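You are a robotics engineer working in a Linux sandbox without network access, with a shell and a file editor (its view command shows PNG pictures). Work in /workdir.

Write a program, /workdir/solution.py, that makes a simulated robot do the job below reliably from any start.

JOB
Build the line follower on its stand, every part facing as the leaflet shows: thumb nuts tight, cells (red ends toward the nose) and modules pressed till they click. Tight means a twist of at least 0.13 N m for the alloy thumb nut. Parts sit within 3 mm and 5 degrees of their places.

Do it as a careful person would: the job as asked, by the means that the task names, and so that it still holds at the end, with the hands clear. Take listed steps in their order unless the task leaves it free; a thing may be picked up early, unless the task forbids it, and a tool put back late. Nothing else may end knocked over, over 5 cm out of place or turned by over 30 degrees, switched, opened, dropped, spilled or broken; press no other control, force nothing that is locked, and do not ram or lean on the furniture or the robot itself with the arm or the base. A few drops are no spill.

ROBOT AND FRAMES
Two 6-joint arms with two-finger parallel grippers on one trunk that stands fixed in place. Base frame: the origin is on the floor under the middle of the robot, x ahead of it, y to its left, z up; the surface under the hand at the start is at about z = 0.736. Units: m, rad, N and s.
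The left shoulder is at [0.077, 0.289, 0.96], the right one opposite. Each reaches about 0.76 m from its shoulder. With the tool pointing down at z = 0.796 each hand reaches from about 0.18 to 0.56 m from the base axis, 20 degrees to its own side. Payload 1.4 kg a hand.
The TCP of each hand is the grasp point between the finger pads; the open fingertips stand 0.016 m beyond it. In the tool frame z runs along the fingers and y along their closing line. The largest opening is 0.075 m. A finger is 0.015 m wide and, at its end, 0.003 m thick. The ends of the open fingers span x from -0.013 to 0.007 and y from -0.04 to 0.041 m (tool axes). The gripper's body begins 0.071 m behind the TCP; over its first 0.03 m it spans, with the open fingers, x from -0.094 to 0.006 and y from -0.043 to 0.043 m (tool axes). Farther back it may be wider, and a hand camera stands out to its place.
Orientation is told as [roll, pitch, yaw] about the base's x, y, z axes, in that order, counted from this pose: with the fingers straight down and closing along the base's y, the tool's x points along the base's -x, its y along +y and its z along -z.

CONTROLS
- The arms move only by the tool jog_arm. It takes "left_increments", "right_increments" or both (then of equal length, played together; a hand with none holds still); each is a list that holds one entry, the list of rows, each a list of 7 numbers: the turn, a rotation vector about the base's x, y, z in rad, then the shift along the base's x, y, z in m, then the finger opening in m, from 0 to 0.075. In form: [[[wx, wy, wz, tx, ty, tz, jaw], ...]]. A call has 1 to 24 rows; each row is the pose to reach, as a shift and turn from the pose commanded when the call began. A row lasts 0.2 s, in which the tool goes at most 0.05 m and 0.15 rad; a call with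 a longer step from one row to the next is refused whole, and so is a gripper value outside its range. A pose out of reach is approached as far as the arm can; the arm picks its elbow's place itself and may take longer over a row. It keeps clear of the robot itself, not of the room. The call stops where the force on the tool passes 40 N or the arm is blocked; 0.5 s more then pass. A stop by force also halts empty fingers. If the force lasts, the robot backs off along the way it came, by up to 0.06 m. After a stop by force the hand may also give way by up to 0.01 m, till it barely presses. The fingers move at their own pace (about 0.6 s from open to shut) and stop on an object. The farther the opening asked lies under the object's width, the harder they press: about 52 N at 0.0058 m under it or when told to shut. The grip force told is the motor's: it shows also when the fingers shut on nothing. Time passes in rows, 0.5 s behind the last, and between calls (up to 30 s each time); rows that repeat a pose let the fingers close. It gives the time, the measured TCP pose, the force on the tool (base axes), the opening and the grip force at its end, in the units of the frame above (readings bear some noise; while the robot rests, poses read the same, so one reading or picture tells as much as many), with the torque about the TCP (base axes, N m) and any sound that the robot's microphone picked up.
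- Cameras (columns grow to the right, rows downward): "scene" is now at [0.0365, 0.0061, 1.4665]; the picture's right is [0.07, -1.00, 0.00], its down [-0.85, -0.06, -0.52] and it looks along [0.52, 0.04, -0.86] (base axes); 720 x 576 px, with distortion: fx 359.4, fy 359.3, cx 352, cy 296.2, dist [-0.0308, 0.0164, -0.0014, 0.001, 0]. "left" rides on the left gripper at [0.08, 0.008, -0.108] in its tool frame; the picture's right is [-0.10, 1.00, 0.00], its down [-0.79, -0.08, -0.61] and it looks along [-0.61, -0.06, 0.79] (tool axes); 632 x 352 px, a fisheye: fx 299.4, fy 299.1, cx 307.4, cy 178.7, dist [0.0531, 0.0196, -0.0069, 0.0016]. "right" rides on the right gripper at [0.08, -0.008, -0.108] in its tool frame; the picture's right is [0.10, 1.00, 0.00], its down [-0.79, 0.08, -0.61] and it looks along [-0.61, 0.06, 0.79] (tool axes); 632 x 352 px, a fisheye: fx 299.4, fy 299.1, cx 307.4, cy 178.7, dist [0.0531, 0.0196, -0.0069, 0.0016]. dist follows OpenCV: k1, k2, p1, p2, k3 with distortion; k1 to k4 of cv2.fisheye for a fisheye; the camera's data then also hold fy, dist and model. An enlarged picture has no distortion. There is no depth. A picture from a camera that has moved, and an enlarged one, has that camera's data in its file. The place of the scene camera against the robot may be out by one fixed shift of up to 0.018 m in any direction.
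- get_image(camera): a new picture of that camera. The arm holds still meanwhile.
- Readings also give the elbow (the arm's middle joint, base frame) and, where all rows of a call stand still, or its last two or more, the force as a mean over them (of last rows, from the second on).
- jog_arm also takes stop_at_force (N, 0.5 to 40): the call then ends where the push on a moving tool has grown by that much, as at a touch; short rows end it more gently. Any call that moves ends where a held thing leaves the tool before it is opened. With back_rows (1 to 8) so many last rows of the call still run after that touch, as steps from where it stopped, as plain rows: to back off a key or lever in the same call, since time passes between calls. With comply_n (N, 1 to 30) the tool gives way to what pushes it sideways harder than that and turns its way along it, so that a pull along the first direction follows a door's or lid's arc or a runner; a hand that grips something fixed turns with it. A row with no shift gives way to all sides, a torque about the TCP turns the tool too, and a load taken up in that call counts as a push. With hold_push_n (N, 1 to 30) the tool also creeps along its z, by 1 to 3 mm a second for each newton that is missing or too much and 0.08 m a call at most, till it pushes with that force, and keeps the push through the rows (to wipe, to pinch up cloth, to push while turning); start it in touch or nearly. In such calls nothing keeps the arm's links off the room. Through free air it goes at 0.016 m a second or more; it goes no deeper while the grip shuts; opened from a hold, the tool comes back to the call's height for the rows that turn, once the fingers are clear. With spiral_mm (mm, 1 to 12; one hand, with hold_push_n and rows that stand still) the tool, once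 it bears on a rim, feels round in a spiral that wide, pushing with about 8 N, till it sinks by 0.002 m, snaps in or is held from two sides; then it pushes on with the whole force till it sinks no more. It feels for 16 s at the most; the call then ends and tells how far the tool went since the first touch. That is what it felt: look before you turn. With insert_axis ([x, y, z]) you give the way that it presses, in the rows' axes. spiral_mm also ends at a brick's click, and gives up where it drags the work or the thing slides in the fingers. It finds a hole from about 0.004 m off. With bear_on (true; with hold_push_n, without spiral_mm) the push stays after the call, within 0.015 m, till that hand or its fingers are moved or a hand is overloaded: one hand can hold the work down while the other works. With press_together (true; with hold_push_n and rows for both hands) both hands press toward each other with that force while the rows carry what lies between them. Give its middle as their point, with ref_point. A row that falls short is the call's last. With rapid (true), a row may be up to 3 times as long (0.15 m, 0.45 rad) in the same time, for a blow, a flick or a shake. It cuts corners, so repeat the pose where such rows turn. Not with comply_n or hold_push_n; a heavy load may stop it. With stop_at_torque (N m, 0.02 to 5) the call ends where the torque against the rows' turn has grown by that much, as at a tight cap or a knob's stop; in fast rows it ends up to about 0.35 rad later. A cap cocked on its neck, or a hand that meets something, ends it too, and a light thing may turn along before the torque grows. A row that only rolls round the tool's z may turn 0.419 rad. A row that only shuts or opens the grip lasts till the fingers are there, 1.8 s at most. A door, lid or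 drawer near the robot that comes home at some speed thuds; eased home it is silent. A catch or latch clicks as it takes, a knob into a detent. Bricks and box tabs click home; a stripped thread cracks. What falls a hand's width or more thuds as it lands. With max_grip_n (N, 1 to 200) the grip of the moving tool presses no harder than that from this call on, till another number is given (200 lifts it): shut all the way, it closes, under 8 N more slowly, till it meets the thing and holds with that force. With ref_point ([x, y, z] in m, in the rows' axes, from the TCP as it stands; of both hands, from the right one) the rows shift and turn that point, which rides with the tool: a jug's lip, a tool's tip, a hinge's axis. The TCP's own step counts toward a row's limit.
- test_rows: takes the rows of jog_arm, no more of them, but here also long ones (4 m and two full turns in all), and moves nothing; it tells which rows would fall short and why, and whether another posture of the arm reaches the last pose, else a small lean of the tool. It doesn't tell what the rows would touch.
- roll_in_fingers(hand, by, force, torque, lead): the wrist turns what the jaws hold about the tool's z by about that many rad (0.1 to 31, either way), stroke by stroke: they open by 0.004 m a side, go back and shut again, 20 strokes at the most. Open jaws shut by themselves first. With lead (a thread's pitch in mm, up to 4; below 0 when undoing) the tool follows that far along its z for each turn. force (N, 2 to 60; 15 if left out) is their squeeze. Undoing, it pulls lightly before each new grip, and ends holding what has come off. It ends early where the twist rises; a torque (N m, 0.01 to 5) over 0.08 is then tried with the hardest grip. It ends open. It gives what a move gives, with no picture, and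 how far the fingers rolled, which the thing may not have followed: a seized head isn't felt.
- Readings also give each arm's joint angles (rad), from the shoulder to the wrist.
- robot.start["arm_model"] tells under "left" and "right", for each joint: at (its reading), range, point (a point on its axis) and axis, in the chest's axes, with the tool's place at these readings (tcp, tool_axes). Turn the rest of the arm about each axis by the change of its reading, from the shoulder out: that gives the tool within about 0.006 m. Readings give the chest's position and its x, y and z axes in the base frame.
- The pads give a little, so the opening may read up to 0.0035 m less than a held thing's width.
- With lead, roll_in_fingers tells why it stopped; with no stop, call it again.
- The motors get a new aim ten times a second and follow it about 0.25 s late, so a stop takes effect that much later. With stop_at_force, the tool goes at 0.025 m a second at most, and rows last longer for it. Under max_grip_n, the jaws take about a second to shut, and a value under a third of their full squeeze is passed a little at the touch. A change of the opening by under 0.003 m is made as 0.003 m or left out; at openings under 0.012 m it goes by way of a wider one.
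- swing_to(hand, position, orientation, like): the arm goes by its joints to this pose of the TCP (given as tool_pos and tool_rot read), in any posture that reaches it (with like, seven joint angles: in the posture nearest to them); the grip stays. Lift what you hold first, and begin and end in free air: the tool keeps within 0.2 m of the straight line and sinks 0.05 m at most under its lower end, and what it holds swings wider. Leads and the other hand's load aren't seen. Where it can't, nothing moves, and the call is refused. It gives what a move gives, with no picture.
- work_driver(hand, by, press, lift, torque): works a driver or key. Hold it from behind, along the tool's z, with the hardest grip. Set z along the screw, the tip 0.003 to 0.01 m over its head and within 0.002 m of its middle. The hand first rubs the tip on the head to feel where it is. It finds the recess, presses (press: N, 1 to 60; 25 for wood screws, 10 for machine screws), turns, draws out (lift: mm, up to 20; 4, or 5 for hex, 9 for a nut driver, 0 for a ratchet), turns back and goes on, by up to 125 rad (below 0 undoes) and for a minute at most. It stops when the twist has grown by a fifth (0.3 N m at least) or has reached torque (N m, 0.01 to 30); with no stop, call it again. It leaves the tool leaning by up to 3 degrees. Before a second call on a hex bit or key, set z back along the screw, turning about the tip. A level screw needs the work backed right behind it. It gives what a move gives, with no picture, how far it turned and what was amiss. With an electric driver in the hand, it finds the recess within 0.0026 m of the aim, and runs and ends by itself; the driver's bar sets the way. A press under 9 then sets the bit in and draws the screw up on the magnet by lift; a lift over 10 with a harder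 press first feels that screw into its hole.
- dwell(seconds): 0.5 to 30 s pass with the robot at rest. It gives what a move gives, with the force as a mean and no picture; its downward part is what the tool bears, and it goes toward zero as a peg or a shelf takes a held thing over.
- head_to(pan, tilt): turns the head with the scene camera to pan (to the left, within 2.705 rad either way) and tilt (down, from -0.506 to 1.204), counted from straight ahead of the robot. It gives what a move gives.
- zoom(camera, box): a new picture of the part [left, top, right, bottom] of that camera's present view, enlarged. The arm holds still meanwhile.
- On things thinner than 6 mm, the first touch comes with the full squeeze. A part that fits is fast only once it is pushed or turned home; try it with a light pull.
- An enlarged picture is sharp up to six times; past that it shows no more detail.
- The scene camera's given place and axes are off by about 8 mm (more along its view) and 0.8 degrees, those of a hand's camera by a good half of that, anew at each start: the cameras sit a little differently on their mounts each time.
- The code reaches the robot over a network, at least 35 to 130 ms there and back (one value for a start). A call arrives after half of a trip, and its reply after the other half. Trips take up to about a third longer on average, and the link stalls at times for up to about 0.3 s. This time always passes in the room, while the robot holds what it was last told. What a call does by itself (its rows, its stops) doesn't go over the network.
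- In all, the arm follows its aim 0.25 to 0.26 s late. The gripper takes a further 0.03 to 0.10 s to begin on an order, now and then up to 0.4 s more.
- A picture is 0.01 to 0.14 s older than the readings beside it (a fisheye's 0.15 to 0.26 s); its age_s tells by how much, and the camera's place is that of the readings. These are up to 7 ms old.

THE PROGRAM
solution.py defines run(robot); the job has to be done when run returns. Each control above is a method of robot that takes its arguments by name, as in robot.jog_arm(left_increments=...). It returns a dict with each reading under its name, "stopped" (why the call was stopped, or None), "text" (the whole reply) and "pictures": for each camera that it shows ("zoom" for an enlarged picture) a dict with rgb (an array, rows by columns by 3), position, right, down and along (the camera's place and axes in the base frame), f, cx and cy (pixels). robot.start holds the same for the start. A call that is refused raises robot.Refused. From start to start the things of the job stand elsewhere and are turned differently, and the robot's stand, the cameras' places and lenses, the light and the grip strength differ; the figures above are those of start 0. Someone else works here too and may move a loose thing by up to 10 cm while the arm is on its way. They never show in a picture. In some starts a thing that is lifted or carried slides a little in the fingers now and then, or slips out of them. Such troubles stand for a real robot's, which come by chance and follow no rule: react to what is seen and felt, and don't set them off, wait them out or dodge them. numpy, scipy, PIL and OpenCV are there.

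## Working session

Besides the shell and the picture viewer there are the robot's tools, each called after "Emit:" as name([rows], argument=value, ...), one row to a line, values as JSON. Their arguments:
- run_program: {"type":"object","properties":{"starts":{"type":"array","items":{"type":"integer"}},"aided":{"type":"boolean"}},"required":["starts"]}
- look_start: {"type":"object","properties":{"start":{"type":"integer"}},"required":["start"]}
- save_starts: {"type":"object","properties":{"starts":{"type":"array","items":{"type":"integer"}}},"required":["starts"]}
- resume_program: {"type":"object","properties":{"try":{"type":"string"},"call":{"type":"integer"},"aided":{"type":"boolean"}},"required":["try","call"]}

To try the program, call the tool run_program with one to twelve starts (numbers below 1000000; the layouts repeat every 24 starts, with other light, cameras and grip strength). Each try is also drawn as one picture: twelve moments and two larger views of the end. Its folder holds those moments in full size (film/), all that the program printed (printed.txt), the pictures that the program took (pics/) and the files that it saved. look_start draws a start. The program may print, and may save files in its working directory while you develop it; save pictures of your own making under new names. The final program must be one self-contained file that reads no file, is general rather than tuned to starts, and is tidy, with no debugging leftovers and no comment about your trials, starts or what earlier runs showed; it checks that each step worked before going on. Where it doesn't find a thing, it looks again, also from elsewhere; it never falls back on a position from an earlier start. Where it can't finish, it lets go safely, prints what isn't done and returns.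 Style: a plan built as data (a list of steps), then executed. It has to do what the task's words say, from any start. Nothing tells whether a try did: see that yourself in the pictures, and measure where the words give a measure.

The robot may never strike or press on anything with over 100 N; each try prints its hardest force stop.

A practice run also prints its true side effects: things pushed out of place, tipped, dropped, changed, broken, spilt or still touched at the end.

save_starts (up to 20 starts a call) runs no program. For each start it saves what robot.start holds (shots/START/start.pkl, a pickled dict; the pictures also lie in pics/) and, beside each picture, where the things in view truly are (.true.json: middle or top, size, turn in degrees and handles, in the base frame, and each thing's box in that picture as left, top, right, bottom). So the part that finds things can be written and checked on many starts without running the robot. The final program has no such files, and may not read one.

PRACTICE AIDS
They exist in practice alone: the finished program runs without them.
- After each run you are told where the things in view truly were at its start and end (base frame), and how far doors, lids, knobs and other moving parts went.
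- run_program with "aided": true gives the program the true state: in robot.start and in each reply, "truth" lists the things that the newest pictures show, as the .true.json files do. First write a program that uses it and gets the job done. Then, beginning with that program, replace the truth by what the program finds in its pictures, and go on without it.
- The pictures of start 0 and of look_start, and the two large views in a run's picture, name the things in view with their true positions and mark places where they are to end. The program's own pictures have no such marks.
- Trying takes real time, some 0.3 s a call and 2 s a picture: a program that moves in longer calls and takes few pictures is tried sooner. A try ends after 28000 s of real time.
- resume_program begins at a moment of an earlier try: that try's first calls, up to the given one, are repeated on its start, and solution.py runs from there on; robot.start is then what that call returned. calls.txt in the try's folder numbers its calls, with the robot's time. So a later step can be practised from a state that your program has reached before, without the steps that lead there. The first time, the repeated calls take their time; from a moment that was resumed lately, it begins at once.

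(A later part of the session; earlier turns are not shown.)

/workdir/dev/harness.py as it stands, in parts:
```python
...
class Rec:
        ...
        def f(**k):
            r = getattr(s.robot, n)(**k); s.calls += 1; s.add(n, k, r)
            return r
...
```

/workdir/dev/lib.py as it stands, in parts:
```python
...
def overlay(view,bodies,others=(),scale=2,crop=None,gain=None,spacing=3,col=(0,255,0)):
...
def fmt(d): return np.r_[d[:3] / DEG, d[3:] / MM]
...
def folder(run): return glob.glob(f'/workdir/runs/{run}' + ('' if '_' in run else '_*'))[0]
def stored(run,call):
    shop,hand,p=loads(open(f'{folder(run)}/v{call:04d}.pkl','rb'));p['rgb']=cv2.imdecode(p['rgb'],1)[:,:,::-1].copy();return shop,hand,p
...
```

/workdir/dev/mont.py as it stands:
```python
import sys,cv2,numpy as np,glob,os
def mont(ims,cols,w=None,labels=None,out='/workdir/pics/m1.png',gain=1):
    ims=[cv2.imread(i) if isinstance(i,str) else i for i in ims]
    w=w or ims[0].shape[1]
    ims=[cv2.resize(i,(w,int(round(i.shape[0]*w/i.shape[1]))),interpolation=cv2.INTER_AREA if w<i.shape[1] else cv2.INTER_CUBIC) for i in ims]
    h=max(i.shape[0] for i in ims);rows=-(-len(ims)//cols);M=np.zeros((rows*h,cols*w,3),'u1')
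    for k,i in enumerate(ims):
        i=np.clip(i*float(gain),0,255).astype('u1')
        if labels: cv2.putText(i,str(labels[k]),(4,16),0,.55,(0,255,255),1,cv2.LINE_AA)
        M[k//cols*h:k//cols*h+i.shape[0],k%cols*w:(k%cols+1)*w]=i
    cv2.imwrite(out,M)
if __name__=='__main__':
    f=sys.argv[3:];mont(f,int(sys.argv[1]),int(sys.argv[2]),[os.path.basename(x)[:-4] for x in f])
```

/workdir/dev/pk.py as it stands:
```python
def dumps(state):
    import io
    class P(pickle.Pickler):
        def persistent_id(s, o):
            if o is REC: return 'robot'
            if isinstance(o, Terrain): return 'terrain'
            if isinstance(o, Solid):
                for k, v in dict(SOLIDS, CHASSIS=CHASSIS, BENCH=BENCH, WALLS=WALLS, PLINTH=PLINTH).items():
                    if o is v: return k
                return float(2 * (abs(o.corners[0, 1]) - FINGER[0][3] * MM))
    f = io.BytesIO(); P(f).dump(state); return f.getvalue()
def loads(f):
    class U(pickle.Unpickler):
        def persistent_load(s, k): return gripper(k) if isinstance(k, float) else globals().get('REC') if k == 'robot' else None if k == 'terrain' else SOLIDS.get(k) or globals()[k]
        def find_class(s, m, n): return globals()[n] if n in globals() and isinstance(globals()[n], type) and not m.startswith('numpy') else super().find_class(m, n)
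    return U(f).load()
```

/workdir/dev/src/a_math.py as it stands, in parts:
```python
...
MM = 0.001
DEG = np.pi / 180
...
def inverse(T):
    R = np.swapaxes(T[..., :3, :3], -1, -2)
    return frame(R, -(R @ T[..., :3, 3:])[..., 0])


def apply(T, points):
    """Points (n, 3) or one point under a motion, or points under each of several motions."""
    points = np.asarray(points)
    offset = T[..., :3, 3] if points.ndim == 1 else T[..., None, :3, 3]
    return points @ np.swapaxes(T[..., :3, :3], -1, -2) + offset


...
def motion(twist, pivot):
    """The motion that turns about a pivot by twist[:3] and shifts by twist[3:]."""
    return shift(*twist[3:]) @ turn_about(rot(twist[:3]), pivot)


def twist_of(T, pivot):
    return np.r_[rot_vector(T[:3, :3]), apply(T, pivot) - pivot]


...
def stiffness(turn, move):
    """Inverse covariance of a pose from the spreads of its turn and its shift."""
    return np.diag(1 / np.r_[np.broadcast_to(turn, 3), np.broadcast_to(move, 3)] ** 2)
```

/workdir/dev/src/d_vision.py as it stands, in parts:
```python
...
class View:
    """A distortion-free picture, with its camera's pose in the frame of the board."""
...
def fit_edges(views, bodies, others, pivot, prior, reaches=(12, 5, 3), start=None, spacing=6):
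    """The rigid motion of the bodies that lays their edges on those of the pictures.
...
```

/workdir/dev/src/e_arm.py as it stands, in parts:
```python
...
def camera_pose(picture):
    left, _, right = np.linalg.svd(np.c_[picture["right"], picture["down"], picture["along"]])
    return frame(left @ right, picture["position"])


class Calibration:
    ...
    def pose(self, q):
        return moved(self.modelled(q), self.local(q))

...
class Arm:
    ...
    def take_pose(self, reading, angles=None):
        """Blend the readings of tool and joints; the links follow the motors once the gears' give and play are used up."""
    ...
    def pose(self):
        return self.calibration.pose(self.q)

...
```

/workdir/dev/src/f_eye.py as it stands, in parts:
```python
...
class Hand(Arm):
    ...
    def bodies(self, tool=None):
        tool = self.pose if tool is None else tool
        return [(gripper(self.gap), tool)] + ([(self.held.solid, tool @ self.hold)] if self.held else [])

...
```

```bash
cd /workdir/dev; for r in /workdir/runs/04[5-8]_start*; do echo -n "$(basename $r) $(grep gripped $r/log.txt | head -1 | awk '{print $NF}'); "; done; cat src/b_solid.py | sed -n 1,80p
```

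```text
045_start32 ; 046_start28 54.8; 046_start31 54.2; 046_start32 57.0; 046_start37 51.0; 046_start38 59.2; 046_start47 53.0; 047_start48 34.3; 047_start49 55.1; 047_start50 58.8; 047_start51 51.6; 047_start53 50.7; 047_start54 39.5; 047_start57 46.4; 047_start58 60.2; 047_start59 54.7; 047_start61 51.7; 047_start64 49.3; 047_start65 54.2; 048_start50 59.6; 048_start51 51.6; 048_start53 51.6; 048_start57 51.8; 048_start58 60.1; 048_start60 58.2; 048_start63 57.1; 048_start66 57.9; 048_start67 55.6; 048_start68 58.1; 048_start69 58.9; 048_start70 58.1; # ----------------------------------------------------------------------------
# Solids made of convex pieces (given in mm)
# ----------------------------------------------------------------------------

COLOURS = {
    "wood": (170, 130, 92), "table": (128, 132, 136), "grey": (104, 107, 114),
    "black": (46, 46, 48), "red": (200, 48, 52), "pink": (240, 100, 100),
    "brass": (200, 150, 40), "steel": (195, 195, 198), "cream": (220, 208, 195),
    "white": (232, 226, 218), "purple": (108, 55, 165), "green": (55, 145, 60),
    "orange": (222, 98, 42), "blue": (38, 76, 160), "teal": (42, 150, 132),
    "yellow": (205, 155, 25), "bore": (70, 62, 55), "finger": (52, 48, 46), "maroon": (80, 18, 20),
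}


@dataclass
class Piece:
    """A convex prism: two rings of corners."""
    corners: np.ndarray
    colour: str
    round: bool = False
    edges: bool = True


def prism(axis, outline, low, high, colour, taper=1.0, **options):
    outline = np.asarray(outline, float)
    middle = outline.mean(0)
    rings = [np.c_[outline, np.full(len(outline), low)],
             np.c_[middle + taper * (outline - middle), np.full(len(outline), high)]]
    order = {"x": [2, 0, 1], "y": [0, 2, 1], "z": [0, 1, 2]}[axis]
    return Piece(np.vstack(rings)[:, order] * MM, colour, **options)


def block(x, y, width, depth, low, high, colour, **options):
    outline = [(x + i * width / 2, y + j * depth / 2) for i, j in ((-1, -1), (1, -1), (1, 1), (-1, 1))]
    return prism("z", outline, low, high, colour, **options)


def rod(axis, a, b, radius, low, high, colour, sides=24, phase=0.0, **options):
    """A cylinder, or with up to six sides a bar, whose axis passes through (a, b)."""
    angles = phase + np.arange(sides) * 2 * np.pi / sides
    if sides > 6:
        radius /= np.cos(np.pi / sides) ** (2 / 3)
    outline = np.c_[a + radius * np.cos(angles), b + radius * np.sin(angles)]
    return prism(axis, outline, low, high, colour, round=sides > 6, **options)


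class Solid:
    """The faces and edges of a list of pieces, laid out for drawing."""

    def __init__(self, pieces):
        self.pieces = pieces
        corners, planes, edges, self.corner_at, self.plane_at = [], [], [], [0], [0]
        for piece in pieces:
            c, n = piece.corners, len(piece.corners) // 2
            first, face = self.corner_at[-1], self.plane_at[-1]
            i = np.arange(n)
            k = (i + 1) % n
            cap = np.cross(c[n // 3] - c[0], c[2 * n // 3] - c[0])
            normals = np.vstack([np.cross(c[k] - c[i], c[i + n] - c[i]), cap, cap])
            normals /= np.linalg.norm(normals, axis=1)[:, None]
            on_face = np.vstack([c[i], c[0], c[n]])
            normals *= np.sign(np.sum(normals * (on_face - c.mean(0)), axis=1))[:, None]
            planes.append(np.c_[normals, np.sum(normals * on_face, axis=1)])
            corners.append(c)
            if piece.edges:
                same = np.zeros(n, int)
                edges += [np.c_[first + i, first + k, face + i, face + n + same, same],
                          np.c_[first + n + i, first + n + k, face + i, face + n + 1 + same, same],
                          np.c_[first + k, first + n + k, face + i, face + k, same + piece.round]]
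            self.corner_at.append(first + 2 * n)
            self.plane_at.append(face + n + 2)
        self.corners, self.planes = np.vstack(corners), np.vstack(planes)
        self.edges = np.vstack(edges) if edges else np.zeros((0, 5), int)
        counts = np.diff(self.plane_at)
        self.face_colour = np.repeat([COLOURS[p.colour] for p in pieces], counts, axis=0).astype(float)
        self.face_shiny = np.repeat([p.colour == "steel" for p in pieces], counts)
        self.low, self.high = self.corners.min(0), self.corners.max(0)
        self.middle, self.span = (self.low + self.high) / 2, norm(self.high - self.low)
```

```bash
cd /workdir/dev; ./L 048_start53 130 | awk '/STEP 12/,/STEP 13/' | grep -E "stop |lined|dipped|seen|rubbed|pressed|prodded|TROUBLE|down" | head -70; ./L 048_start58 130 | awk '/STEP 11/,/STEP 12/' | grep -E "stop |lined|dipped|seen|rubbed|pressed|prodded|TROUBLE|down|located" | head -30
```

```text
[619 1102s] stop 7.42 False [-59.61 -200.23 4.5] tilt 12.0 along [-0.64 0.37 -0.67] 61.0
[622 1110s] put down [-0.2 -0.23 -0.1 0.13 0.16 0.26] [0.53 -1.31 3.67]
[636 1130s] stop 0.32 True [-78.2 0. 41.95] tilt 0.0 along [0.17 -0. -0.99] 61.0
[641 1138s] lined [-0.2 -0.17 -0.05 -0.74 0. -0.1]
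[642 1139s] dipped [-0.5 0.39 0.06 -0.44 -1.03 1.04] gate 4 [-1.17 -3.37 3.18]
[643 1139s] seen [-0.45 0.24 -0.09 -0.15 -1.15 0.82]
[643 1139s] down [-0.45 0.24 -0.09 -0.15 -1.15 0.82] [-1.17 -3.37 3.18]
[644 1142s] pressed 19 0 [-0.61 0.43 -0.08 -0.65 -1.24 0.21] [-1.21 -3.74 -0.72]
[645 1142s] seen [-0.21 0.02 -0.23 -0.12 1.99 1.89]
[647 1144s] lined [0.31 -0.29 0.27 0.57 -0.14 0.85]
[648 1146s] dipped [-0.91 0.48 -0.32 -1.03 -0.94 0.71] gate 4 [-0.02 -2.41 1.58]
[649 1146s] seen [-0.97 0.16 -0.34 -0.64 -1.05 0.91]
[650 1149s] pressed 26 0 [-1.03 0.23 -0.34 -0.88 -1.29 0.46] [0.91 1.95 1.01]
[651 1149s] seen [-1.01 0.44 -0.37 -0.81 -1.17 -0.23]
[652 1152s] pressed 31 0 [-1.11 0.46 -0.37 -0.89 -1.47 -0.01] [-0.56 -1.28 0.99]
[653 1152s] seen [-1.07 0.37 -0.4 -0.74 -1.15 -0.18]
[654 1156s] pressed 31 0 [-0.94 0.37 -0.43 -0.83 -1.12 0.16] [-0.79 0.14 1.]
[655 1156s] seen [-0.96 0.3 -0.46 -0.69 -1.09 -0.23]
[662 1166s] prodded 20 0 [0.32 -0.05 0.19 -0. 0.81 0.55] [0.1 -1.9 -0.41]
[663 1168s] prodded 27 0 [0.26 -0.03 0.17 -0.04 0.63 0.46] [-0.59 -1.67 -0.61]
[664 1171s] prodded 33 0 [0.11 0. 0.17 -0.01 0.79 0.51] [0.27 -0.72 0.89]
[665 1175s] prodded 33 0 [-0.02 0.04 0.17 0.02 0.92 0.51] [0.27 3.09 0.62]
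[666 1176s] TROUBLE the range sensor does not click
[674 1184s] stop 0.84 True [-78.2 0. 41.95] tilt 0.0 along [0.17 -0. -0.99] 61.0
[682 1192s] lined [-0.08 0.05 0.53 -0.73 -0.28 -0.28]
[683 1194s] dipped [-0.75 0.16 -0.63 -0.49 -1. 0.45] gate 4 [-0.08 -3.52 2.37]
[683 1194s] down [-0.75 0.16 -0.63 -0.49 -1. 0.45] [-0.08 -3.52 2.37]
[684 1196s] pressed 19 0 [-0.7 0.28 -0.62 -0.98 -1.3 -0.43] [-0.71 -0.27 1.3]
[685 1196s] seen [-0.68 0.23 -0.6 -1.13 -1.23 -0.96]
[688 1200s] lined [0.19 -0.15 0.43 0.37 -0.03 0.68]
[689 1202s] dipped [-0.77 0.38 -0.51 -1.1 -0.92 0.77] gate 4 [-1.01 -2.06 0.89]
[690 1202s] seen [-0.83 0.1 -0.49 -0.8 -1.01 0.92]
[691 1204s] pressed 26 0 [-0.8 0.19 -0.49 -1.24 -1.53 -0.53] [-0.37 -1.18 -0.21]
[692 1204s] seen [-0.85 0.2 -0.49 -1.17 -1.79 -0.98]
[696 1210s] lined [-0.11 -0.14 0.22 0.43 -0.94 -0.51]
[697 1211s] dipped [-0.9 0.43 -0.3 -1.07 -0.84 0.22] gate 4 [-0.79 -1.78 2.19]
[698 1214s] pressed 31 0 [-0.9 0.51 -0.29 -1.35 -1.01 -0.8] [-0.79 0.03 1.4]
[699 1214s] seen [-0.83 0.15 -0.25 -1.14 -1.06 -1.14]
[704 1220s] lined [0.07 0.03 0.38 -0.01 -0.88 0.12]
[705 1222s] dipped [-1.08 0.23 -0.48 -0.97 -1.18 -1.44] gate 4 [-0.37 -1.49 1.49]
[706 1224s] pressed 31 0 [-1.09 0.23 -0.48 -0.91 -0.93 -1.27] [-0.2 -0.11 2.2]
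[707 1224s] seen [-1.13 0.03 -0.54 -0.81 -1.61 -1.09]
[711 1229s] lined [0.3 0.12 0.07 0.11 0.4 -0.25]
[712 1231s] dipped [-1.38 0.14 -0.06 -0.98 -1.59 -0.99] gate 4 [-0.95 -3.07 2.68]
[719 1240s] prodded 20 0 [-0.27 -0.26 -0.23 1.49 -0.16 0.64] [-0.09 2. 0.82]
[720 1242s] prodded 27 0 [-0.35 -0.24 -0.22 1.49 -0.17 0.63] [-0.01 1.49 1.51]
[721 1245s] prodded 33 0 [-0.39 -0.23 -0.22 1.45 -0.32 0.6] [0.02 0.39 0.7]
[722 1248s] prodded 33 0 [-0.54 -0.19 -0.22 1.5 -0.11 0.63] [0.39 1.47 1.91]
[723 1250s] TROUBLE the range sensor does not click
[733 1263s] stop 1.16 True [-78.2 -0. 41.95] tilt 0.0 along [0.2 -0. -0.98] 61.0
[738 1269s] lined [-0.12 -0.49 -0.36 0.54 0.12 -0.91]
[739 1270s] dipped [-0.54 0.88 0.44 0.14 -0.41 1.35] gate 4 [-1.18 -1.55 0.99]
[740 1270s] seen [-0.71 0.47 0.46 0.1 -0.03 1.19]
[740 1270s] down [-0.71 0.47 0.46 0.1 -0.03 1.19] [-1.18 -1.55 0.99]
[741 1273s] pressed 19 1 [-0.76 0.48 0.46 0.22 0.09 0.16] [-0.83 -0.77 1.9]
[742 1275s] pressed 26 1 [-0.85 0.42 0.45 0.39 -0.27 -0.] [-1.4 -1.83 0.09]
[679 1244s] stop 0.55 True [41.73 -0.14 66.3] tilt 0.0 along [-0.22 0.01 -0.98] 62.0
[691 1262s] lined [0.03 0.07 0.7 1.71 0.98 0.54]
[692 1263s] dipped [-0.25 -0.04 -0.84 -0.67 -0.07 1.96] gate 4 [1.72 -4.52 1.61]
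[693 1263s] seen [-0.18 0.24 -1.03 -0.54 -0.34 2.29]
[694 1265s] down [-0.07 0.17 -0.04 -0.61 0.01 1.98] [2.91 -9.69 0.3]
[695 1268s] pressed 19 0 [-0.11 0.23 -0.26 -0.84 0.32 2.27] [-0.38 8.57 1.79]
[696 1268s] seen [-0.08 0.27 -0.37 -0.61 -0.18 2.2]
[697 1271s] pressed 26 0 [-0.24 0.32 -0.47 -0.62 -0.31 1.93] [-0.28 6.31 1.94]
[698 1271s] seen [-0.33 0.54 -0.73 -0.47 -0.23 1.97]
[699 1275s] pressed 31 0 [-0.07 0.67 -0.99 -0.66 -0. 2.07] [0.5 1.1 1.13]
[700 1275s] seen [-0.06 0.99 -1.05 -0.34 -0.28 1.94]
[701 1279s] pressed 31 0 [-0.09 1.17 -1.35 -0.81 -0.34 1.74] [-1.17 6.46 2.34]
[702 1279s] seen [-0.16 1.64 -1.63 -0.19 -0.42 1.56]
[705 1282s] located controller 0.84 [-0.76 1.25 -0.12 1.54 0.43 -4.35]
[710 1291s] prodded 20 1 [0.24 0.25 0.4 -0.33 -0.61 1.51] [1.18 -0.24 1.]
[711 1294s] prodded 27 1 [0.4 0.27 0.41 -0.32 -0.8 1.43] [0.56 -4.17 0.2]
[713 1295s] located controller 0.84 [-1.09 1.01 0.11 1.35 0.08 -3.93]
[715 1298s] located controller 0.72 [-1.08 0.11 1.23 -1.66 -0.04 -2.42]
[717 1301s] located controller 0.92 [-1.81 0.33 0.73 0.21 0.12 -0.29]
```

```bash
cd /workdir/dev; ./L 048_start53 130 | awk '/^\[636/,/^\[652/' | grep -vE "nudge" ; ./M 048_start53 2 630 643 645 707 740
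```

```text
[636 1130s] look 0.8 93 [-0.01 -0.02 0.02 -0. -0.21 -0.05]
[636 1130s] held 0.84 [0.18 -0. -0.09 -0.5 -0.04 0.1]
[636 1130s] stop 0.32 True [-78.2 0. 41.95] tilt 0.0 along [0.17 -0. -0.99] 61.0
[637 1134s] travel left 12 to [-73.2 -2.36 67.49] miss [-0.31 -0.09 -0.12 1.11 -2.36 -1.93] None
[638 1134s] look 0.73 336 [0.03 -0.01 -0.08 -2.37 2.31 0.55]
[638 1134s] held 0.75 [-0.09 -0.15 -0.11 -0. 0.04 -0.07]
[640 1136s] look 0.75 376 [0.09 0.02 -0.23 1.65 -0.76 0.11]
[640 1136s] held 0.8 [-0.05 -0.1 -0.05 -0.04 -0.07 0.]
[640 1136s] line up [-0.28 0.01 0.28 -0.98 0.43 0.06] [-0.23 0.01 0.23 -2.18 0.57 0.03]
[641 1138s] lined [-0.2 -0.17 -0.05 -0.74 0. -0.1]
[642 1139s] dipped [-0.5 0.39 0.06 -0.44 -1.03 1.04] gate 4 [-1.17 -3.37 3.18]
[643 1139s] look 0.74 380 [0.08 -0. -0.11 0.11 0.27 0.21]
[643 1139s] held 0.82 [0.01 0.08 0. 0.03 -0.02 -0.01]
[643 1139s] seen [-0.45 0.24 -0.09 -0.15 -1.15 0.82]
[643 1139s] down [-0.45 0.24 -0.09 -0.15 -1.15 0.82] [-1.17 -3.37 3.18]
[644 1142s] pressed 19 0 [-0.61 0.43 -0.08 -0.65 -1.24 0.21] [-1.21 -3.74 -0.72]
[645 1142s] look 0.74 380 [-0.01 0.01 -0.21 -0.35 1.13 -0.39]
[645 1142s] held 0.8 [0.05 0.25 -0.06 0.04 0.01 -0.02]
[645 1142s] seen [-0.21 0.02 -0.23 -0.12 1.99 1.89]
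[647 1144s] look 0.74 367 [0.01 -0.01 -0.08 -0.11 -0.21 -0.43]
[647 1144s] held 0.75 [0.02 -0.29 0.01 -0.09 0. -0.02]
[647 1144s] line up [0.38 -0.35 0.32 0.42 0.53 1.7] [0.31 -0.29 0.27 0.57 -0.14 0.85]
[647 1144s] lined [0.31 -0.29 0.27 0.57 -0.14 0.85]
[648 1146s] dipped [-0.91 0.48 -0.32 -1.03 -0.94 0.71] gate 4 [-0.02 -2.41 1.58]
[649 1146s] look 0.75 382 [-0.02 -0. -0.02 -0.02 -0.19 0.68]
[649 1146s] held 0.83 [-0.03 0.26 -0.01 0.12 0. -0.02]
[649 1146s] seen [-0.97 0.16 -0.34 -0.64 -1.05 0.91]
[650 1149s] pressed 26 0 [-1.03 0.23 -0.34 -0.88 -1.29 0.46] [0.91 1.95 1.01]
[651 1149s] look 0.74 380 [0. -0.02 -0.04 0.09 -0.17 -0.33]
[651 1149s] held 0.77 [-0.01 -0.28 -0.01 -0.17 -0.01 0.04]
[651 1149s] seen [-1.01 0.44 -0.37 -0.81 -1.17 -0.23]
[652 1152s] pressed 31 0 [-1.11 0.46 -0.37 -0.89 -1.47 -0.01] [-0.56 -1.28 0.99]
```

View /workdir/pics/m1.png

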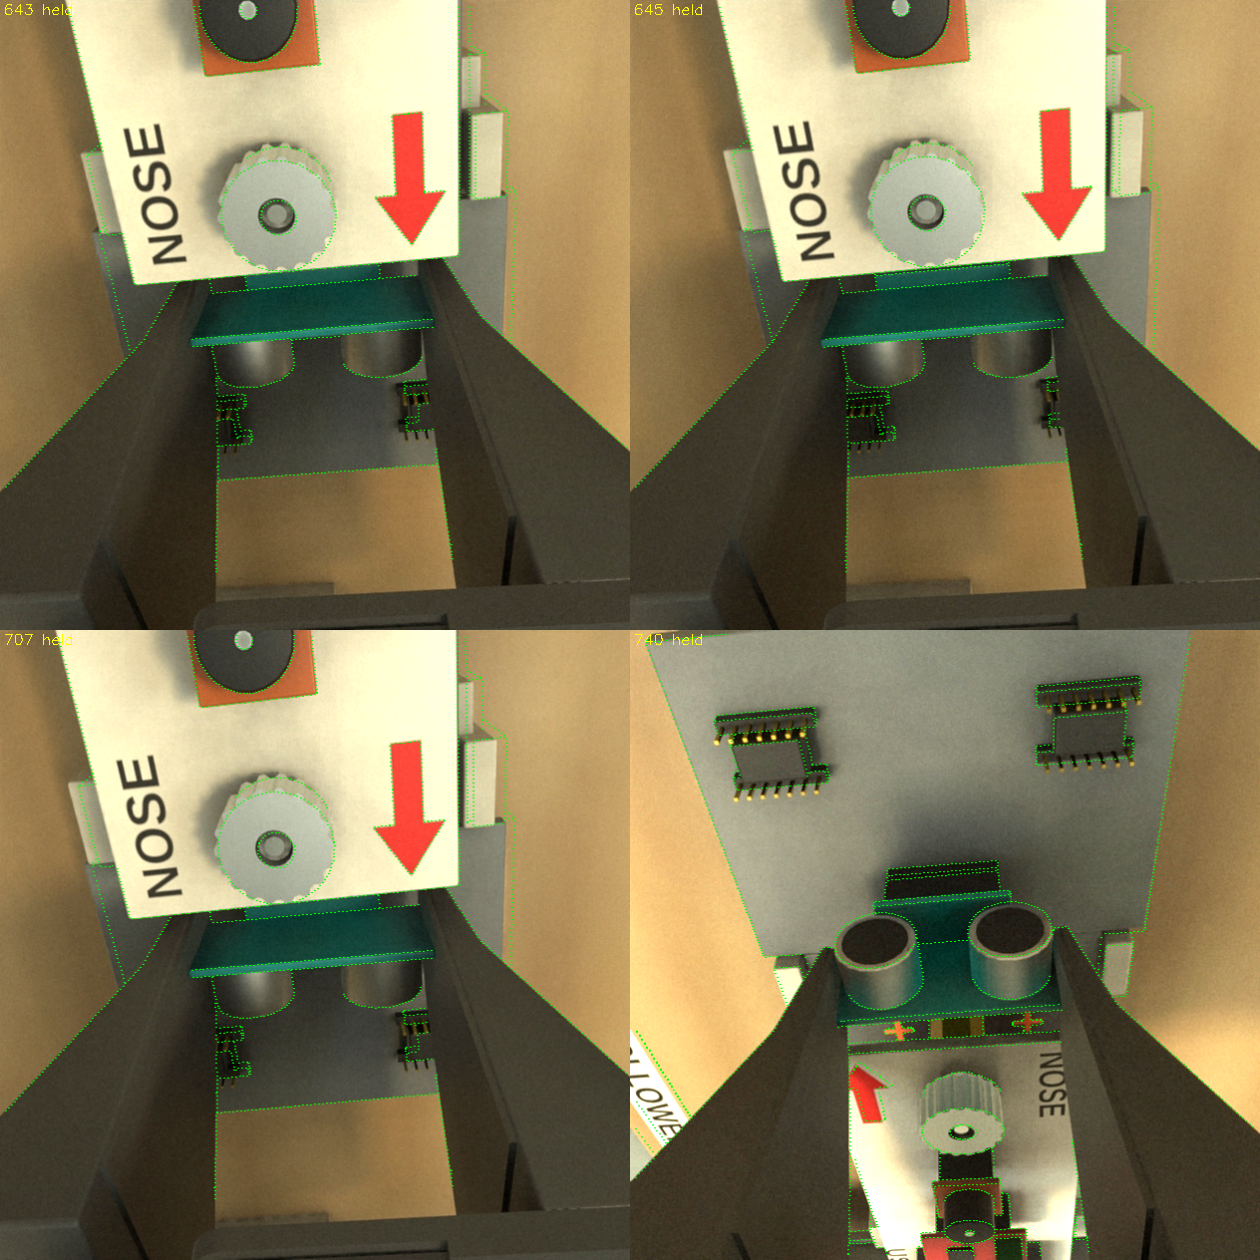

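```bash
cd /workdir/dev; sed -n 20,70p lib.py; cat src/f_eye.py | sed -n 60,168p; grep -n "def fit_edges" -A62 src/d_vision.py
```

```text
    u,v=np.meshgrid(np.arange(0,view.size[0],step),np.arange(0,view.size[1],step))
    d,c,o,_=trace(view,bodies,np.c_[u.ravel(),v.ravel()].astype(float))
    return c.reshape(*u.shape,3)[:,:,::-1].astype('u1')
def say(*a,**k):
    if os.environ.get('SAY'): print(*a)
def snap(*a,**k): pass
def fmt(d): return np.r_[d[:3] / DEG, d[3:] / MM]
exec(open('/workdir/dev/pk.py').read())
def keep(*a): pass
def checkpoint(*a): pass
IDLE_FRICTION = np.array([4.5, 6, 5, 8, 10, 10]) * 1e-3; LOAD_FRICTION=.14; SAG=np.full(6,.035)
def folder(run): return glob.glob(f'/workdir/runs/{run}' + ('' if '_' in run else '_*'))[0]
def stored(run,call):
    shop,hand,p=loads(open(f'{folder(run)}/v{call:04d}.pkl','rb'));p['rgb']=cv2.imdecode(p['rgb'],1)[:,:,::-1].copy();return shop,hand,p
def replay(run,call):
    shop,hand,p=stored(run,call);shop.ground=Terrain(shop.fixtures+shop.room)
    class R:
        n=call
        def zoom(s,**k): s.n+=1;return dict(text='',pictures=dict(zoom=stored(run,s.n-1)[2]))
    hand.robot=R();hand.rested=True;return shop,hand
        super().__init__(robot, hand, board)
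        lens = robot.start["pictures"][hand]
        self.focal = np.array([[lens["f"], 0, lens["cx"]], [0, lens["fy"], lens["cy"]], [0, 0, 1]])
        self.distortion = np.array(lens["dist"], float)
        self.frame_size = np.array(lens["rgb"].shape[1::-1])
        self.told_mount = inverse(read_pose(robot.start, hand)) @ camera_pose(lens)
        self.mount = self.told_mount
        self.held, self.width, self.match = None, 0.0, 1.0
        self.hold = self.first_hold = np.eye(4)

    @property
    def load(self):
        """The pose of the held part."""
        return self.pose @ self.hold

    @property
    def empty(self):
        return self.gap < self.width - 0.0055

    def give_up(self):
        """The part that was held, with its last pose."""
        part, self.held, self.weight = self.held, None, 0.0
        part.pose = self.load
        return part

    def send(self, aims, jaws=None, **options):
        reply = super().send(aims, jaws, **options)
        if self.held and self.empty:
            raise Trouble(f"the {self.held.kind} slipped out of the fingers")
        return reply

    @property
    def camera(self):
        return self.pose @ self.mount

    def picture(self, direction, half):
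        """An enlarged picture round a direction of the camera, with this half of its angle."""
        rays = np.array([[direction[:2] / max(direction[2], 0.02), (np.tan(half), 0)]])
        middle, side = cv2.fisheye.distortPoints(rays, self.focal, self.distortion)[0]
        reach = (side[0] - self.focal[0, 2], 10)
        box = np.clip([middle - reach, middle + reach], [(0, 0), (40, 20)], self.frame_size - [(40, 20), (0, 0)])
        if not self.rested:
            time.sleep(SETTLING)
            self.rested = True
        reply = self.robot.zoom(camera=self.hand, box=box.ravel().tolist())
        keep(self, reply)  #D
        picture = reply["pictures"]["zoom"]
        self.listen(reply)
        self.take_pose(camera_pose(picture) @ inverse(self.told_mount))
        return picture

    def view(self, point, width):
        """A view of at least this width round a point."""
        direction = apply(inverse(self.camera), point)
        beyond = max(0.0, np.arctan2(abs(direction[1]), direction[2]) - 0.52)
        return View(self.picture(direction, np.clip(beyond + np.arctan(width / 2 / norm(direction)), 0.2, 0.92)), self.camera)

    def bodies(self, tool=None):
        tool = self.pose if tool is None else tool
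        return [(gripper(self.gap), tool)] + ([(self.held.solid, tool @ self.hold)] if self.held else [])

    def learn_mount(self):
        """Find where the camera sits on the hand from pictures of the fingers."""
        prior, self.calibration.sightings = stiffness(0.7 * DEG, 5 * MM), []
        for opening, half in ((OPEN, 0.5), (0.02, 0.38)):
            if abs(self.gap - opening) > 0.002:
                self.grip(opening)
            picture = self.picture(apply(inverse(self.mount), np.array([0, 0, -0.008])), half)
            fit = fit_fingers(View(picture, self.mount), self.gap, prior)
            if fit.match < 0.55:
                raise Trouble(f"the {self.hand} camera does not show its fingers")
            self.mount, prior = inverse(fit.motion) @ self.mount, fit.certainty / 4

    def orient(self, view, landmarks, others, trust):
        """Correct a view's pose, and the arm's calibration, by things whose places are known.

        The points of an edge err together, so however many they are, they count as a few.
        """
        pivot, doubt = self.pose[:3, 3], self.calibration.doubt(self.q)
        spread = np.sqrt(np.diag(doubt))
        reach = view.f * (norm(spread[:3]) + norm(spread[3:]) / view.pose[2, 3])
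        prior = np.linalg.inv(4 * doubt)

        def fitted(start, first):
            return fit_edges([view], landmarks, shifted(others, start) + self.bodies(), pivot, prior,
                             (first, 0.45 * first, 4, 3)[int(first < 12):], start, spacing=8)

        fits = [fitted(np.eye(4), np.clip(1.5 * reach, 10, 24))]
        if reach > 14 or fits[0].match < 0.55:
            variances, turns = np.linalg.eigh(doubt[:3, :3])
            steps = (doubt[:, :3] @ turns / np.sqrt(variances)).T[1:]
            rolls, guesses = np.linspace(-0.12, 0.12, 7) if reach > 0.05 * view.f else (-0.02, 0, 0.02), []
            for counts in itertools.product(*[range(-2, 3) if norm(step[:3]) > 0.03 else [0] for step in steps]):
                start = motion(counts @ steps, pivot)
                found = search_shift(view, shifted(landmarks, start), shifted(others, start) + self.bodies(),
                                     np.clip(3 * reach, 40, 80), rolls, count=3)
                guesses += [(score, turn @ start) for score, turn in found]
            fits += [fitted(guess, 20) for _, guess in sorted(guesses, key=lambda guess: -guess[0])[:4]]
        fit = max(fits, key=lambda fit: fit.match)
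        view.oriented = fit.match > 0.45 and fit.support > (12 if reach < 0.05 * view.f else 120)
        if view.oriented:
            view.pose = inverse(fit.motion) @ view.pose
            others = others + self.bodies(view.pose @ inverse(self.mount))
            fit = fit_edges([view], landmarks, others, pivot, prior / 4, (3,), spacing=6)
            scatter = (4 + fit.support / 15) * np.linalg.inv(fit.certainty)
            seen = twist_of(inverse(fit.motion) @ view.pose @ inverse(self.camera), pivot)
            view.pose = motion(doubt @ np.linalg.solve(doubt + scatter / trust, seen), pivot) @ self.camera
            self.calibration.learn(self.q, view.pose @ inverse(self.mount), scatter)
        return fit
208:def fit_edges(views, bodies, others, pivot, prior, reaches=(12, 5, 3), start=None, spacing=6):
209-    """The rigid motion of the bodies that lays their edges on those of the pictures.
210-
211-    The prior is the inverse covariance of that motion as a twist about the pivot.
212-    """
213-    total = np.eye(4) if start is None else start
214-    result = Fit(total, prior, 0.0, 0.0)
215-    for reach in reaches:
216-        placed = shifted(bodies, total)
217-        seen = []
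218-        for view in views:
219-            line = outline(view, placed, others, spacing * (1.5 if reach > 8 else 1))
220-            if len(line.points):
221-                seen.append((view, line, *edges_near(view, line, reach), apply(inverse(total), line.points)))
222-        if not seen:
223-            break
224-        for width in np.geomspace(0.7 * reach, max(0.2 * reach, 0.9), 5):
225-            normal, pull, found, expected = prior.copy(), -prior @ twist_of(total, pivot), 0.0, 0.0
226-            here = apply(total, pivot)
227-            for view, line, offsets, likeness, original in seen:
228-                points = apply(total, original)
229-                travelled = np.sum((view.project(points) - line.pixels) * line.normals, axis=1)
230-                widths = np.hypot(width, line.blurs)
231-                misses, worth = pick_edges(offsets, likeness, travelled, widths)
232-                rows = sensitivity(view, points, line.normals, here)
233-                weights = line.weights * worth / np.maximum(widths, 1.0) ** 2
234-                normal += rows.T @ (rows * weights[:, None])
235-                pull += rows.T @ (weights * misses)
236-                worth = pick_edges(offsets, likeness, travelled, np.hypot(2.5, line.blurs))[1]
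237-                found += line.weights @ np.minimum(1.5 * worth, 1)
238-                expected += line.weights.sum()
239-            total = motion(np.linalg.solve(normal, pull), here) @ total
240-            result = Fit(total, normal, found / expected, found)
241-    return result
242-
243-
244-def slopes(image):
245-    """Softly clipped gradients of a picture of tones, six channels."""
246-    both = np.dstack([cv2.Sobel(image, cv2.CV_32F, 1, 0), cv2.Sobel(image, cv2.CV_32F, 0, 1)]) / 4
247-    return both / (np.sqrt(np.sum(both ** 2, axis=2, keepdims=True)) + 0.12)
248-
249-
250-def search_shift(view, bodies, others, reach, rolls=(0.0,), scale=4, count=1):
251-    """The best few turns of the scene about the camera that lay an outline on the picture."""
252-    line = outline(view, bodies, others, 1.5 * scale)
253-    if not len(line.points):
254-        return []
255-    small = cv2.resize(view.smooth(0.4 * scale), None, fx=1 / scale, fy=1 / scale, interpolation=cv2.INTER_AREA)
256-    margin = int(reach / scale) + 1
257-    field_ = np.pad(slopes(tones(small, view.level)), ((margin + 20,) * 2, (margin + 20,) * 2, (0, 0)))
258-    middle = np.average(line.pixels, axis=0, weights=line.weights)
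259-    steps = line.steps * (line.weights / np.linalg.norm(line.steps, axis=1))[:, None]
260-    found = []
261-    for roll in rolls:
262-        spin = rot_z(roll)[:2, :2]
263-        at = np.round(((line.pixels - middle) @ spin.T + middle + 0.5) / scale - 0.5).astype(int)
264-        at = np.clip(at, -20, np.array(small.shape[1::-1]) + 19)
265-        normals = line.normals @ spin.T
266-        low, size = at.min(0), np.ptp(at, axis=0) + 1
267-        stencil = np.zeros((size[1], size[0], 6), np.float32)
268-        np.add.at(stencil, (at[:, 1] - low[1], at[:, 0] - low[0]), np.c_[steps * normals[:, :1], steps * normals[:, 1:]])
269-        window = field_[low[1] + 20:low[1] + 20 + size[1] + 2 * margin, low[0] + 20:low[0] + 20 + size[0] + 2 * margin]
270-        score = sum(cv2.matchTemplate(np.ascontiguousarray(window[..., k:k + 3]),
```

```bash
cd /workdir/dev; cat > g1.py <<'E'
from lib import *
import re
for run in sys.argv[1:]:
    log=open(folder(run)+'/log.txt').read()
    steps=[(int(a),int(b)) for a,b in re.findall(r'\[\s*(\d+) +\d+s\] === STEP (\d+)',log)]
    calls=sorted(int(f[-8:-4]) for f in glob.glob(folder(run)+'/v*.pkl'))
    out={}
    for c in calls:
        st=max([b for a,b in steps if a<c],default=-1)
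        if st<7: continue
        if len(out.get(st,[]))>=5: continue
        shop,hand,p=stored(run,c)
        deck=[q for q in shop.parts if q.kind=='deck' and q.fitted]
        if not deck: continue
        deck=deck[0]
        hand.take_pose(camera_pose(p) @ inverse(hand.told_mount))
        if not (abs(hand.pose[0,3])<.13 and abs(hand.pose[1,3])<.05): continue
        view=View(p,hand.camera);pivot=hand.pose[:3,3]
        rest=[q.body for q in shop.parts if q is not deck]+shop.fixtures[:1]
        f0=fit_edges([view],[shop.fixtures[1],deck.body],rest+hand.bodies(),pivot,stiffness(.5*DEG,2*MM),(14,6,3),spacing=6)
        view.pose=inverse(f0.motion)@view.pose
        f1=fit_edges([view],shop.fixtures[1:],rest+[deck.body]+hand.bodies(view.pose@inverse(hand.mount)),pivot,stiffness(.15*DEG,1*MM),(10,5,3),spacing=5)
        view.pose=inverse(f1.motion)@view.pose
        f2=fit_edges([view],[deck.body],rest+shop.fixtures[1:]+hand.bodies(view.pose@inverse(hand.mount)),deck.middle,stiffness(np.array([.01,.01,1])*DEG,np.array([1,1,.01])*MM),(10,5,3),spacing=5)
        if f1.support<60 or f2.support<40: continue
        P=f2.motion@deck.pose
        a=apply(P,np.array([[-.06,0,0],[.06,0,0]]))/MM
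        out.setdefault(st,[]).append([a[:,0].mean()-12,a[0,1],a[1,1]])
        a0=apply(deck.pose,np.array([[-.06,0,0],[.06,0,0]]))/MM
    if out: print(run,'stored',np.round([a0[:,0].mean()-12,a0[0,1],a0[1,1]],1),*[f'\n    {k}: {np.round(np.median(v,0),1)} sd{np.round(np.std(v,0),1)} n{len(v)}' for k,v in out.items()],flush=True)
E
export OMP_NUM_THREADS=1; (python g1.py 048_start53 048_start50 048_start51 > /tmp/a.txt &  python g1.py 048_start58 048_start60 048_start70 > /tmp/b.txt; wait); cat /tmp/a.txt /tmp/b.txt | sed 's/  */ /g'
```

```text
048_start53 stored [-0.2 0.7 0.2] 
 7: [-0. 0. 0.3] sd[0.2 0.3 0.6] n5 
 9: [-0. -0.1 0.2] sd[0. 0.2 0.1] n5 
 10: [-0.1 0.1 0.2] sd[0.3 0.3 0.3] n5 
 11: [-0.2 -0.3 -0.1] sd[0. 0.4 0.3] n4 
 12: [0.2 0.4 0.8] sd[0. 0.1 0.3] n5 
 14: [ 0. -0.9 0.2] sd[0.2 0.1 0.1] n4
048_start50 stored [0.4 0.8 1. ] 
 7: [0.2 0.6 0.8] sd[0.1 0.3 0.2] n5 
 8: [0.4 0.1 0.5] sd[0. 0.1 0. ] n5 
 9: [0.6 0.4 0.7] sd[0. 0.1 0.1] n4 
 10: [0.4 0.4 0.8] sd[0.1 0.1 0.2] n4 
 11: [0.3 0.3 0.8] sd[0. 0. 0.1] n4 
 12: [0.6 0.6 0.7] sd[0. 0. 0.3] n2 
 13: [0.5 0.2 0.7] sd[0. 0. 0.] n1 
 14: [0.5 0.4 0.8] sd[0.1 0.1 0.1] n4
048_start51 stored [0.5 0.6 0.5] 
 7: [ 0.7 0.5 -0.3] sd[0. 0. 0.3] n5 
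 8: [ 0.2 0.6 -0.5] sd[0.2 0.3 0.2] n5 
 9: [-0.1 0.1 -1.4] sd[0.2 0.1 0.3] n5 
 10: [ 0.3 0.2 -0.4] sd[0. 0. 0.] n1 
 11: [-0.1 0.7 0.1] sd[0. 0. 0.] n1 
 12: [ 0. 0.6 -0.1] sd[0. 0.1 0.3] n5 
 13: [0.1 1.2 1. ] sd[0. 0. 0.] n1 
 14: [0.1 0.5 0.4] sd[0.5 0.1 0.2] n4
048_start58 stored [0.7 0.8 0.2] 
 7: [ 0.8 0.4 -0.2] sd[0.2 0.3 0.3] n5 
 8: [ 0.6 -0.1 -0.4] sd[0.4 0.3 0.2] n5 
 9: [0.5 0.4 0.3] sd[0.4 0.4 0.4] n4 
 10: [ 0.3 0.1 -0.1] sd[0.2 0.1 0.2] n2 
 11: [-0. 0.2 -0.3] sd[0.1 0. 0.1] n5 
 12: [ 0.1 -0.9 -0.6] sd[0.1 0.1 0.1] n5 
 13: [0.1 0.1 1.1] sd[0. 0. 0.] n1 
 14: [ 0.2 -0.7 -0.5] sd[0.2 0.5 0.2] n5
048_start60 stored [ 0.6 -0.6 -0.4] 
 7: [ 0.6 -0.6 -0.5] sd[0.1 0.1 0.2] n5 
 8: [ 0.7 -0.6 -0.8] sd[0.1 0.4 0.2] n5 
 9: [ 1. -0.6 -0.4] sd[0. 0. 0.] n4 
 10: [ 0.6 -0.6 -0.4] sd[0.1 0. 0. ] n4 
 11: [ 0.7 -0.5 -0.8] sd[0. 0.1 0.1] n5 
 12: [ 0.8 -0.6 -0.6] sd[0.1 0. 0. ] n4 
 13: [ 0.8 -0.8 -1.1] sd[0. 0. 0.] n1 
 14: [ 0.8 -0.6 -0.9] sd[0. 0. 0.2] n4
048_start70 stored [-0.7 0.5 0.4] 
 7: [-0.6 0.4 0.5] sd[0. 0.1 0.2] n5 
 8: [-0.6 -0.1 0.7] sd[0.2 0.2 0.1] n5 
 9: [-0.4 0.1 0. ] sd[0. 0.1 0.4] n4 
 10: [-0.5 0.3 -0.1] sd[0. 0.1 0.2] n5 
 11: [-0.6 0.1 0.5] sd[0. 0.1 0. ] n3 
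 12: [-0. -0.5 0.7] sd[0.7 0.1 0.1] n5 
 13: [-0.5 -0.3 0.3] sd[0.1 0.4 0.6] n3 
 14: [-0.2 -0.2 0.7] sd[0.1 0.1 0.1] n4
```

```bash
cd /workdir/dev; sed -n 1,19p lib.py; cat > g2.py <<'E'
from lib import *
ims=[]
for run,c in [('048_start53',638),('048_start53',643),('048_start53',707),('048_start53',740)]:
    shop,hand,p=stored(run,c)
    deck=[q for q in shop.parts if q.kind=='deck' and q.fitted][0]
    hand.take_pose(camera_pose(p) @ inverse(hand.told_mount))
    view=View(p,hand.camera);pivot=hand.pose[:3,3]
    rest=[q.body for q in shop.parts if q is not deck]+shop.fixtures[:1]
    f1=fit_edges([view],shop.fixtures[1:],rest+[deck.body]+hand.bodies(),pivot,stiffness(.15*DEG,1*MM),(12,6,3),spacing=5)
    view.pose=inverse(f1.motion)@view.pose
    f2=fit_edges([view],[deck.body],rest+shop.fixtures[1:]+hand.bodies(view.pose@inverse(hand.mount)),deck.middle,stiffness(np.array([.01,.01,1])*DEG,np.array([1,1,.01])*MM),(10,5,3),spacing=5)
    print(c,f1.match,f1.support,fmt(twist_of(f1.motion,pivot)).round(2),f2.match,(apply(f2.motion@deck.pose,np.array([[-.06,0,0],[.06,0,0]]))/MM).round(1).tolist())
    ims.append(overlay(view,[shop.fixtures[1],deck.body],rest+hand.bodies(view.pose@inverse(hand.mount))))
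cv2.imwrite('/workdir/pics/m1.png',np.vstack([np.hstack(ims[:2]),np.hstack(ims[2:])]))
E
python g2.py
```

```text
import glob,json,pickle,time,sys,os
for _f in sorted(glob.glob('/workdir/dev/src/*.py')): exec(compile(open(_f).read(),_f,'exec'))
from mont import mont
np.set_printoptions(precision=3,suppress=True,linewidth=200)
def load(f):
    p=json.load(open(f+'.json'));p['rgb']=cv2.imread(f+'.png')[:,:,::-1].copy();return p
def campose(p):
    U,_,V=np.linalg.svd(np.c_[p['right'],p['down'],p['along']]);return frame(U@V,p['position'])
def overlay(view,bodies,others=(),scale=2,crop=None,gain=None,spacing=3,col=(0,255,0)):
    line=outline(view,list(bodies),list(others),spacing)
    gain=gain or 130/view.level
    im=cv2.resize(np.clip(view.rgb[:,:,::-1]*gain,0,255).astype('u1'),None,fx=scale,fy=scale,interpolation=cv2.INTER_CUBIC)
    for u in np.round((line.pixels+.5)*scale-.5).astype(int): im[u[1],u[0]]=col; im[u[1],min(u[0]+1,im.shape[1]-1)]=col
    if crop is True and len(line.pixels):
        c=(line.pixels.min(0)+line.pixels.max(0))/2*scale;h=(np.ptp(line.pixels,axis=0).max()/2+12)*scale
        im=cv2.getRectSubPix(im,(int(2*h),int(2*h)),(float(int(c[0]))+.5,float(int(c[1]))+.5))
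    elif crop not in (None,True): im=im[int(crop[1]*scale):int(crop[3]*scale),int(crop[0]*scale):int(crop[2]*scale)]
    return im
def render(view,bodies,step=1):
638 0.8305200595539707 100.93226283658154 [-0.01 -0.11 -0.25  1.93 -0.86 -0.76] 0.9991111941643573 [[-47.8, -0.7, 54.0], [72.2, -0.1, 54.0]]
643 0.6977565783014681 140.0474416558514 [ 0.01 -0.08 -0.29 -0.36  1.34 -0.27] 0.9971811326575737 [[-47.9, -0.8, 54.0], [72.1, -0.2, 54.0]]
707 0.7149143834615905 117.40713163371646 [-0.06 -0.07 -0.23 -0.18  2.05 -0.44] 0.9685187092225506 [[-47.9, -1.1, 54.0], [72.1, -0.9, 54.0]]
740 0.7873439990276029 358.53701113010334 [-0.36 -0.06  0.11  0.13  0.3  -0.26] 0.8451991066480309 [[-47.9, -0.7, 54.0], [72.1, 0.1, 54.0]]
```

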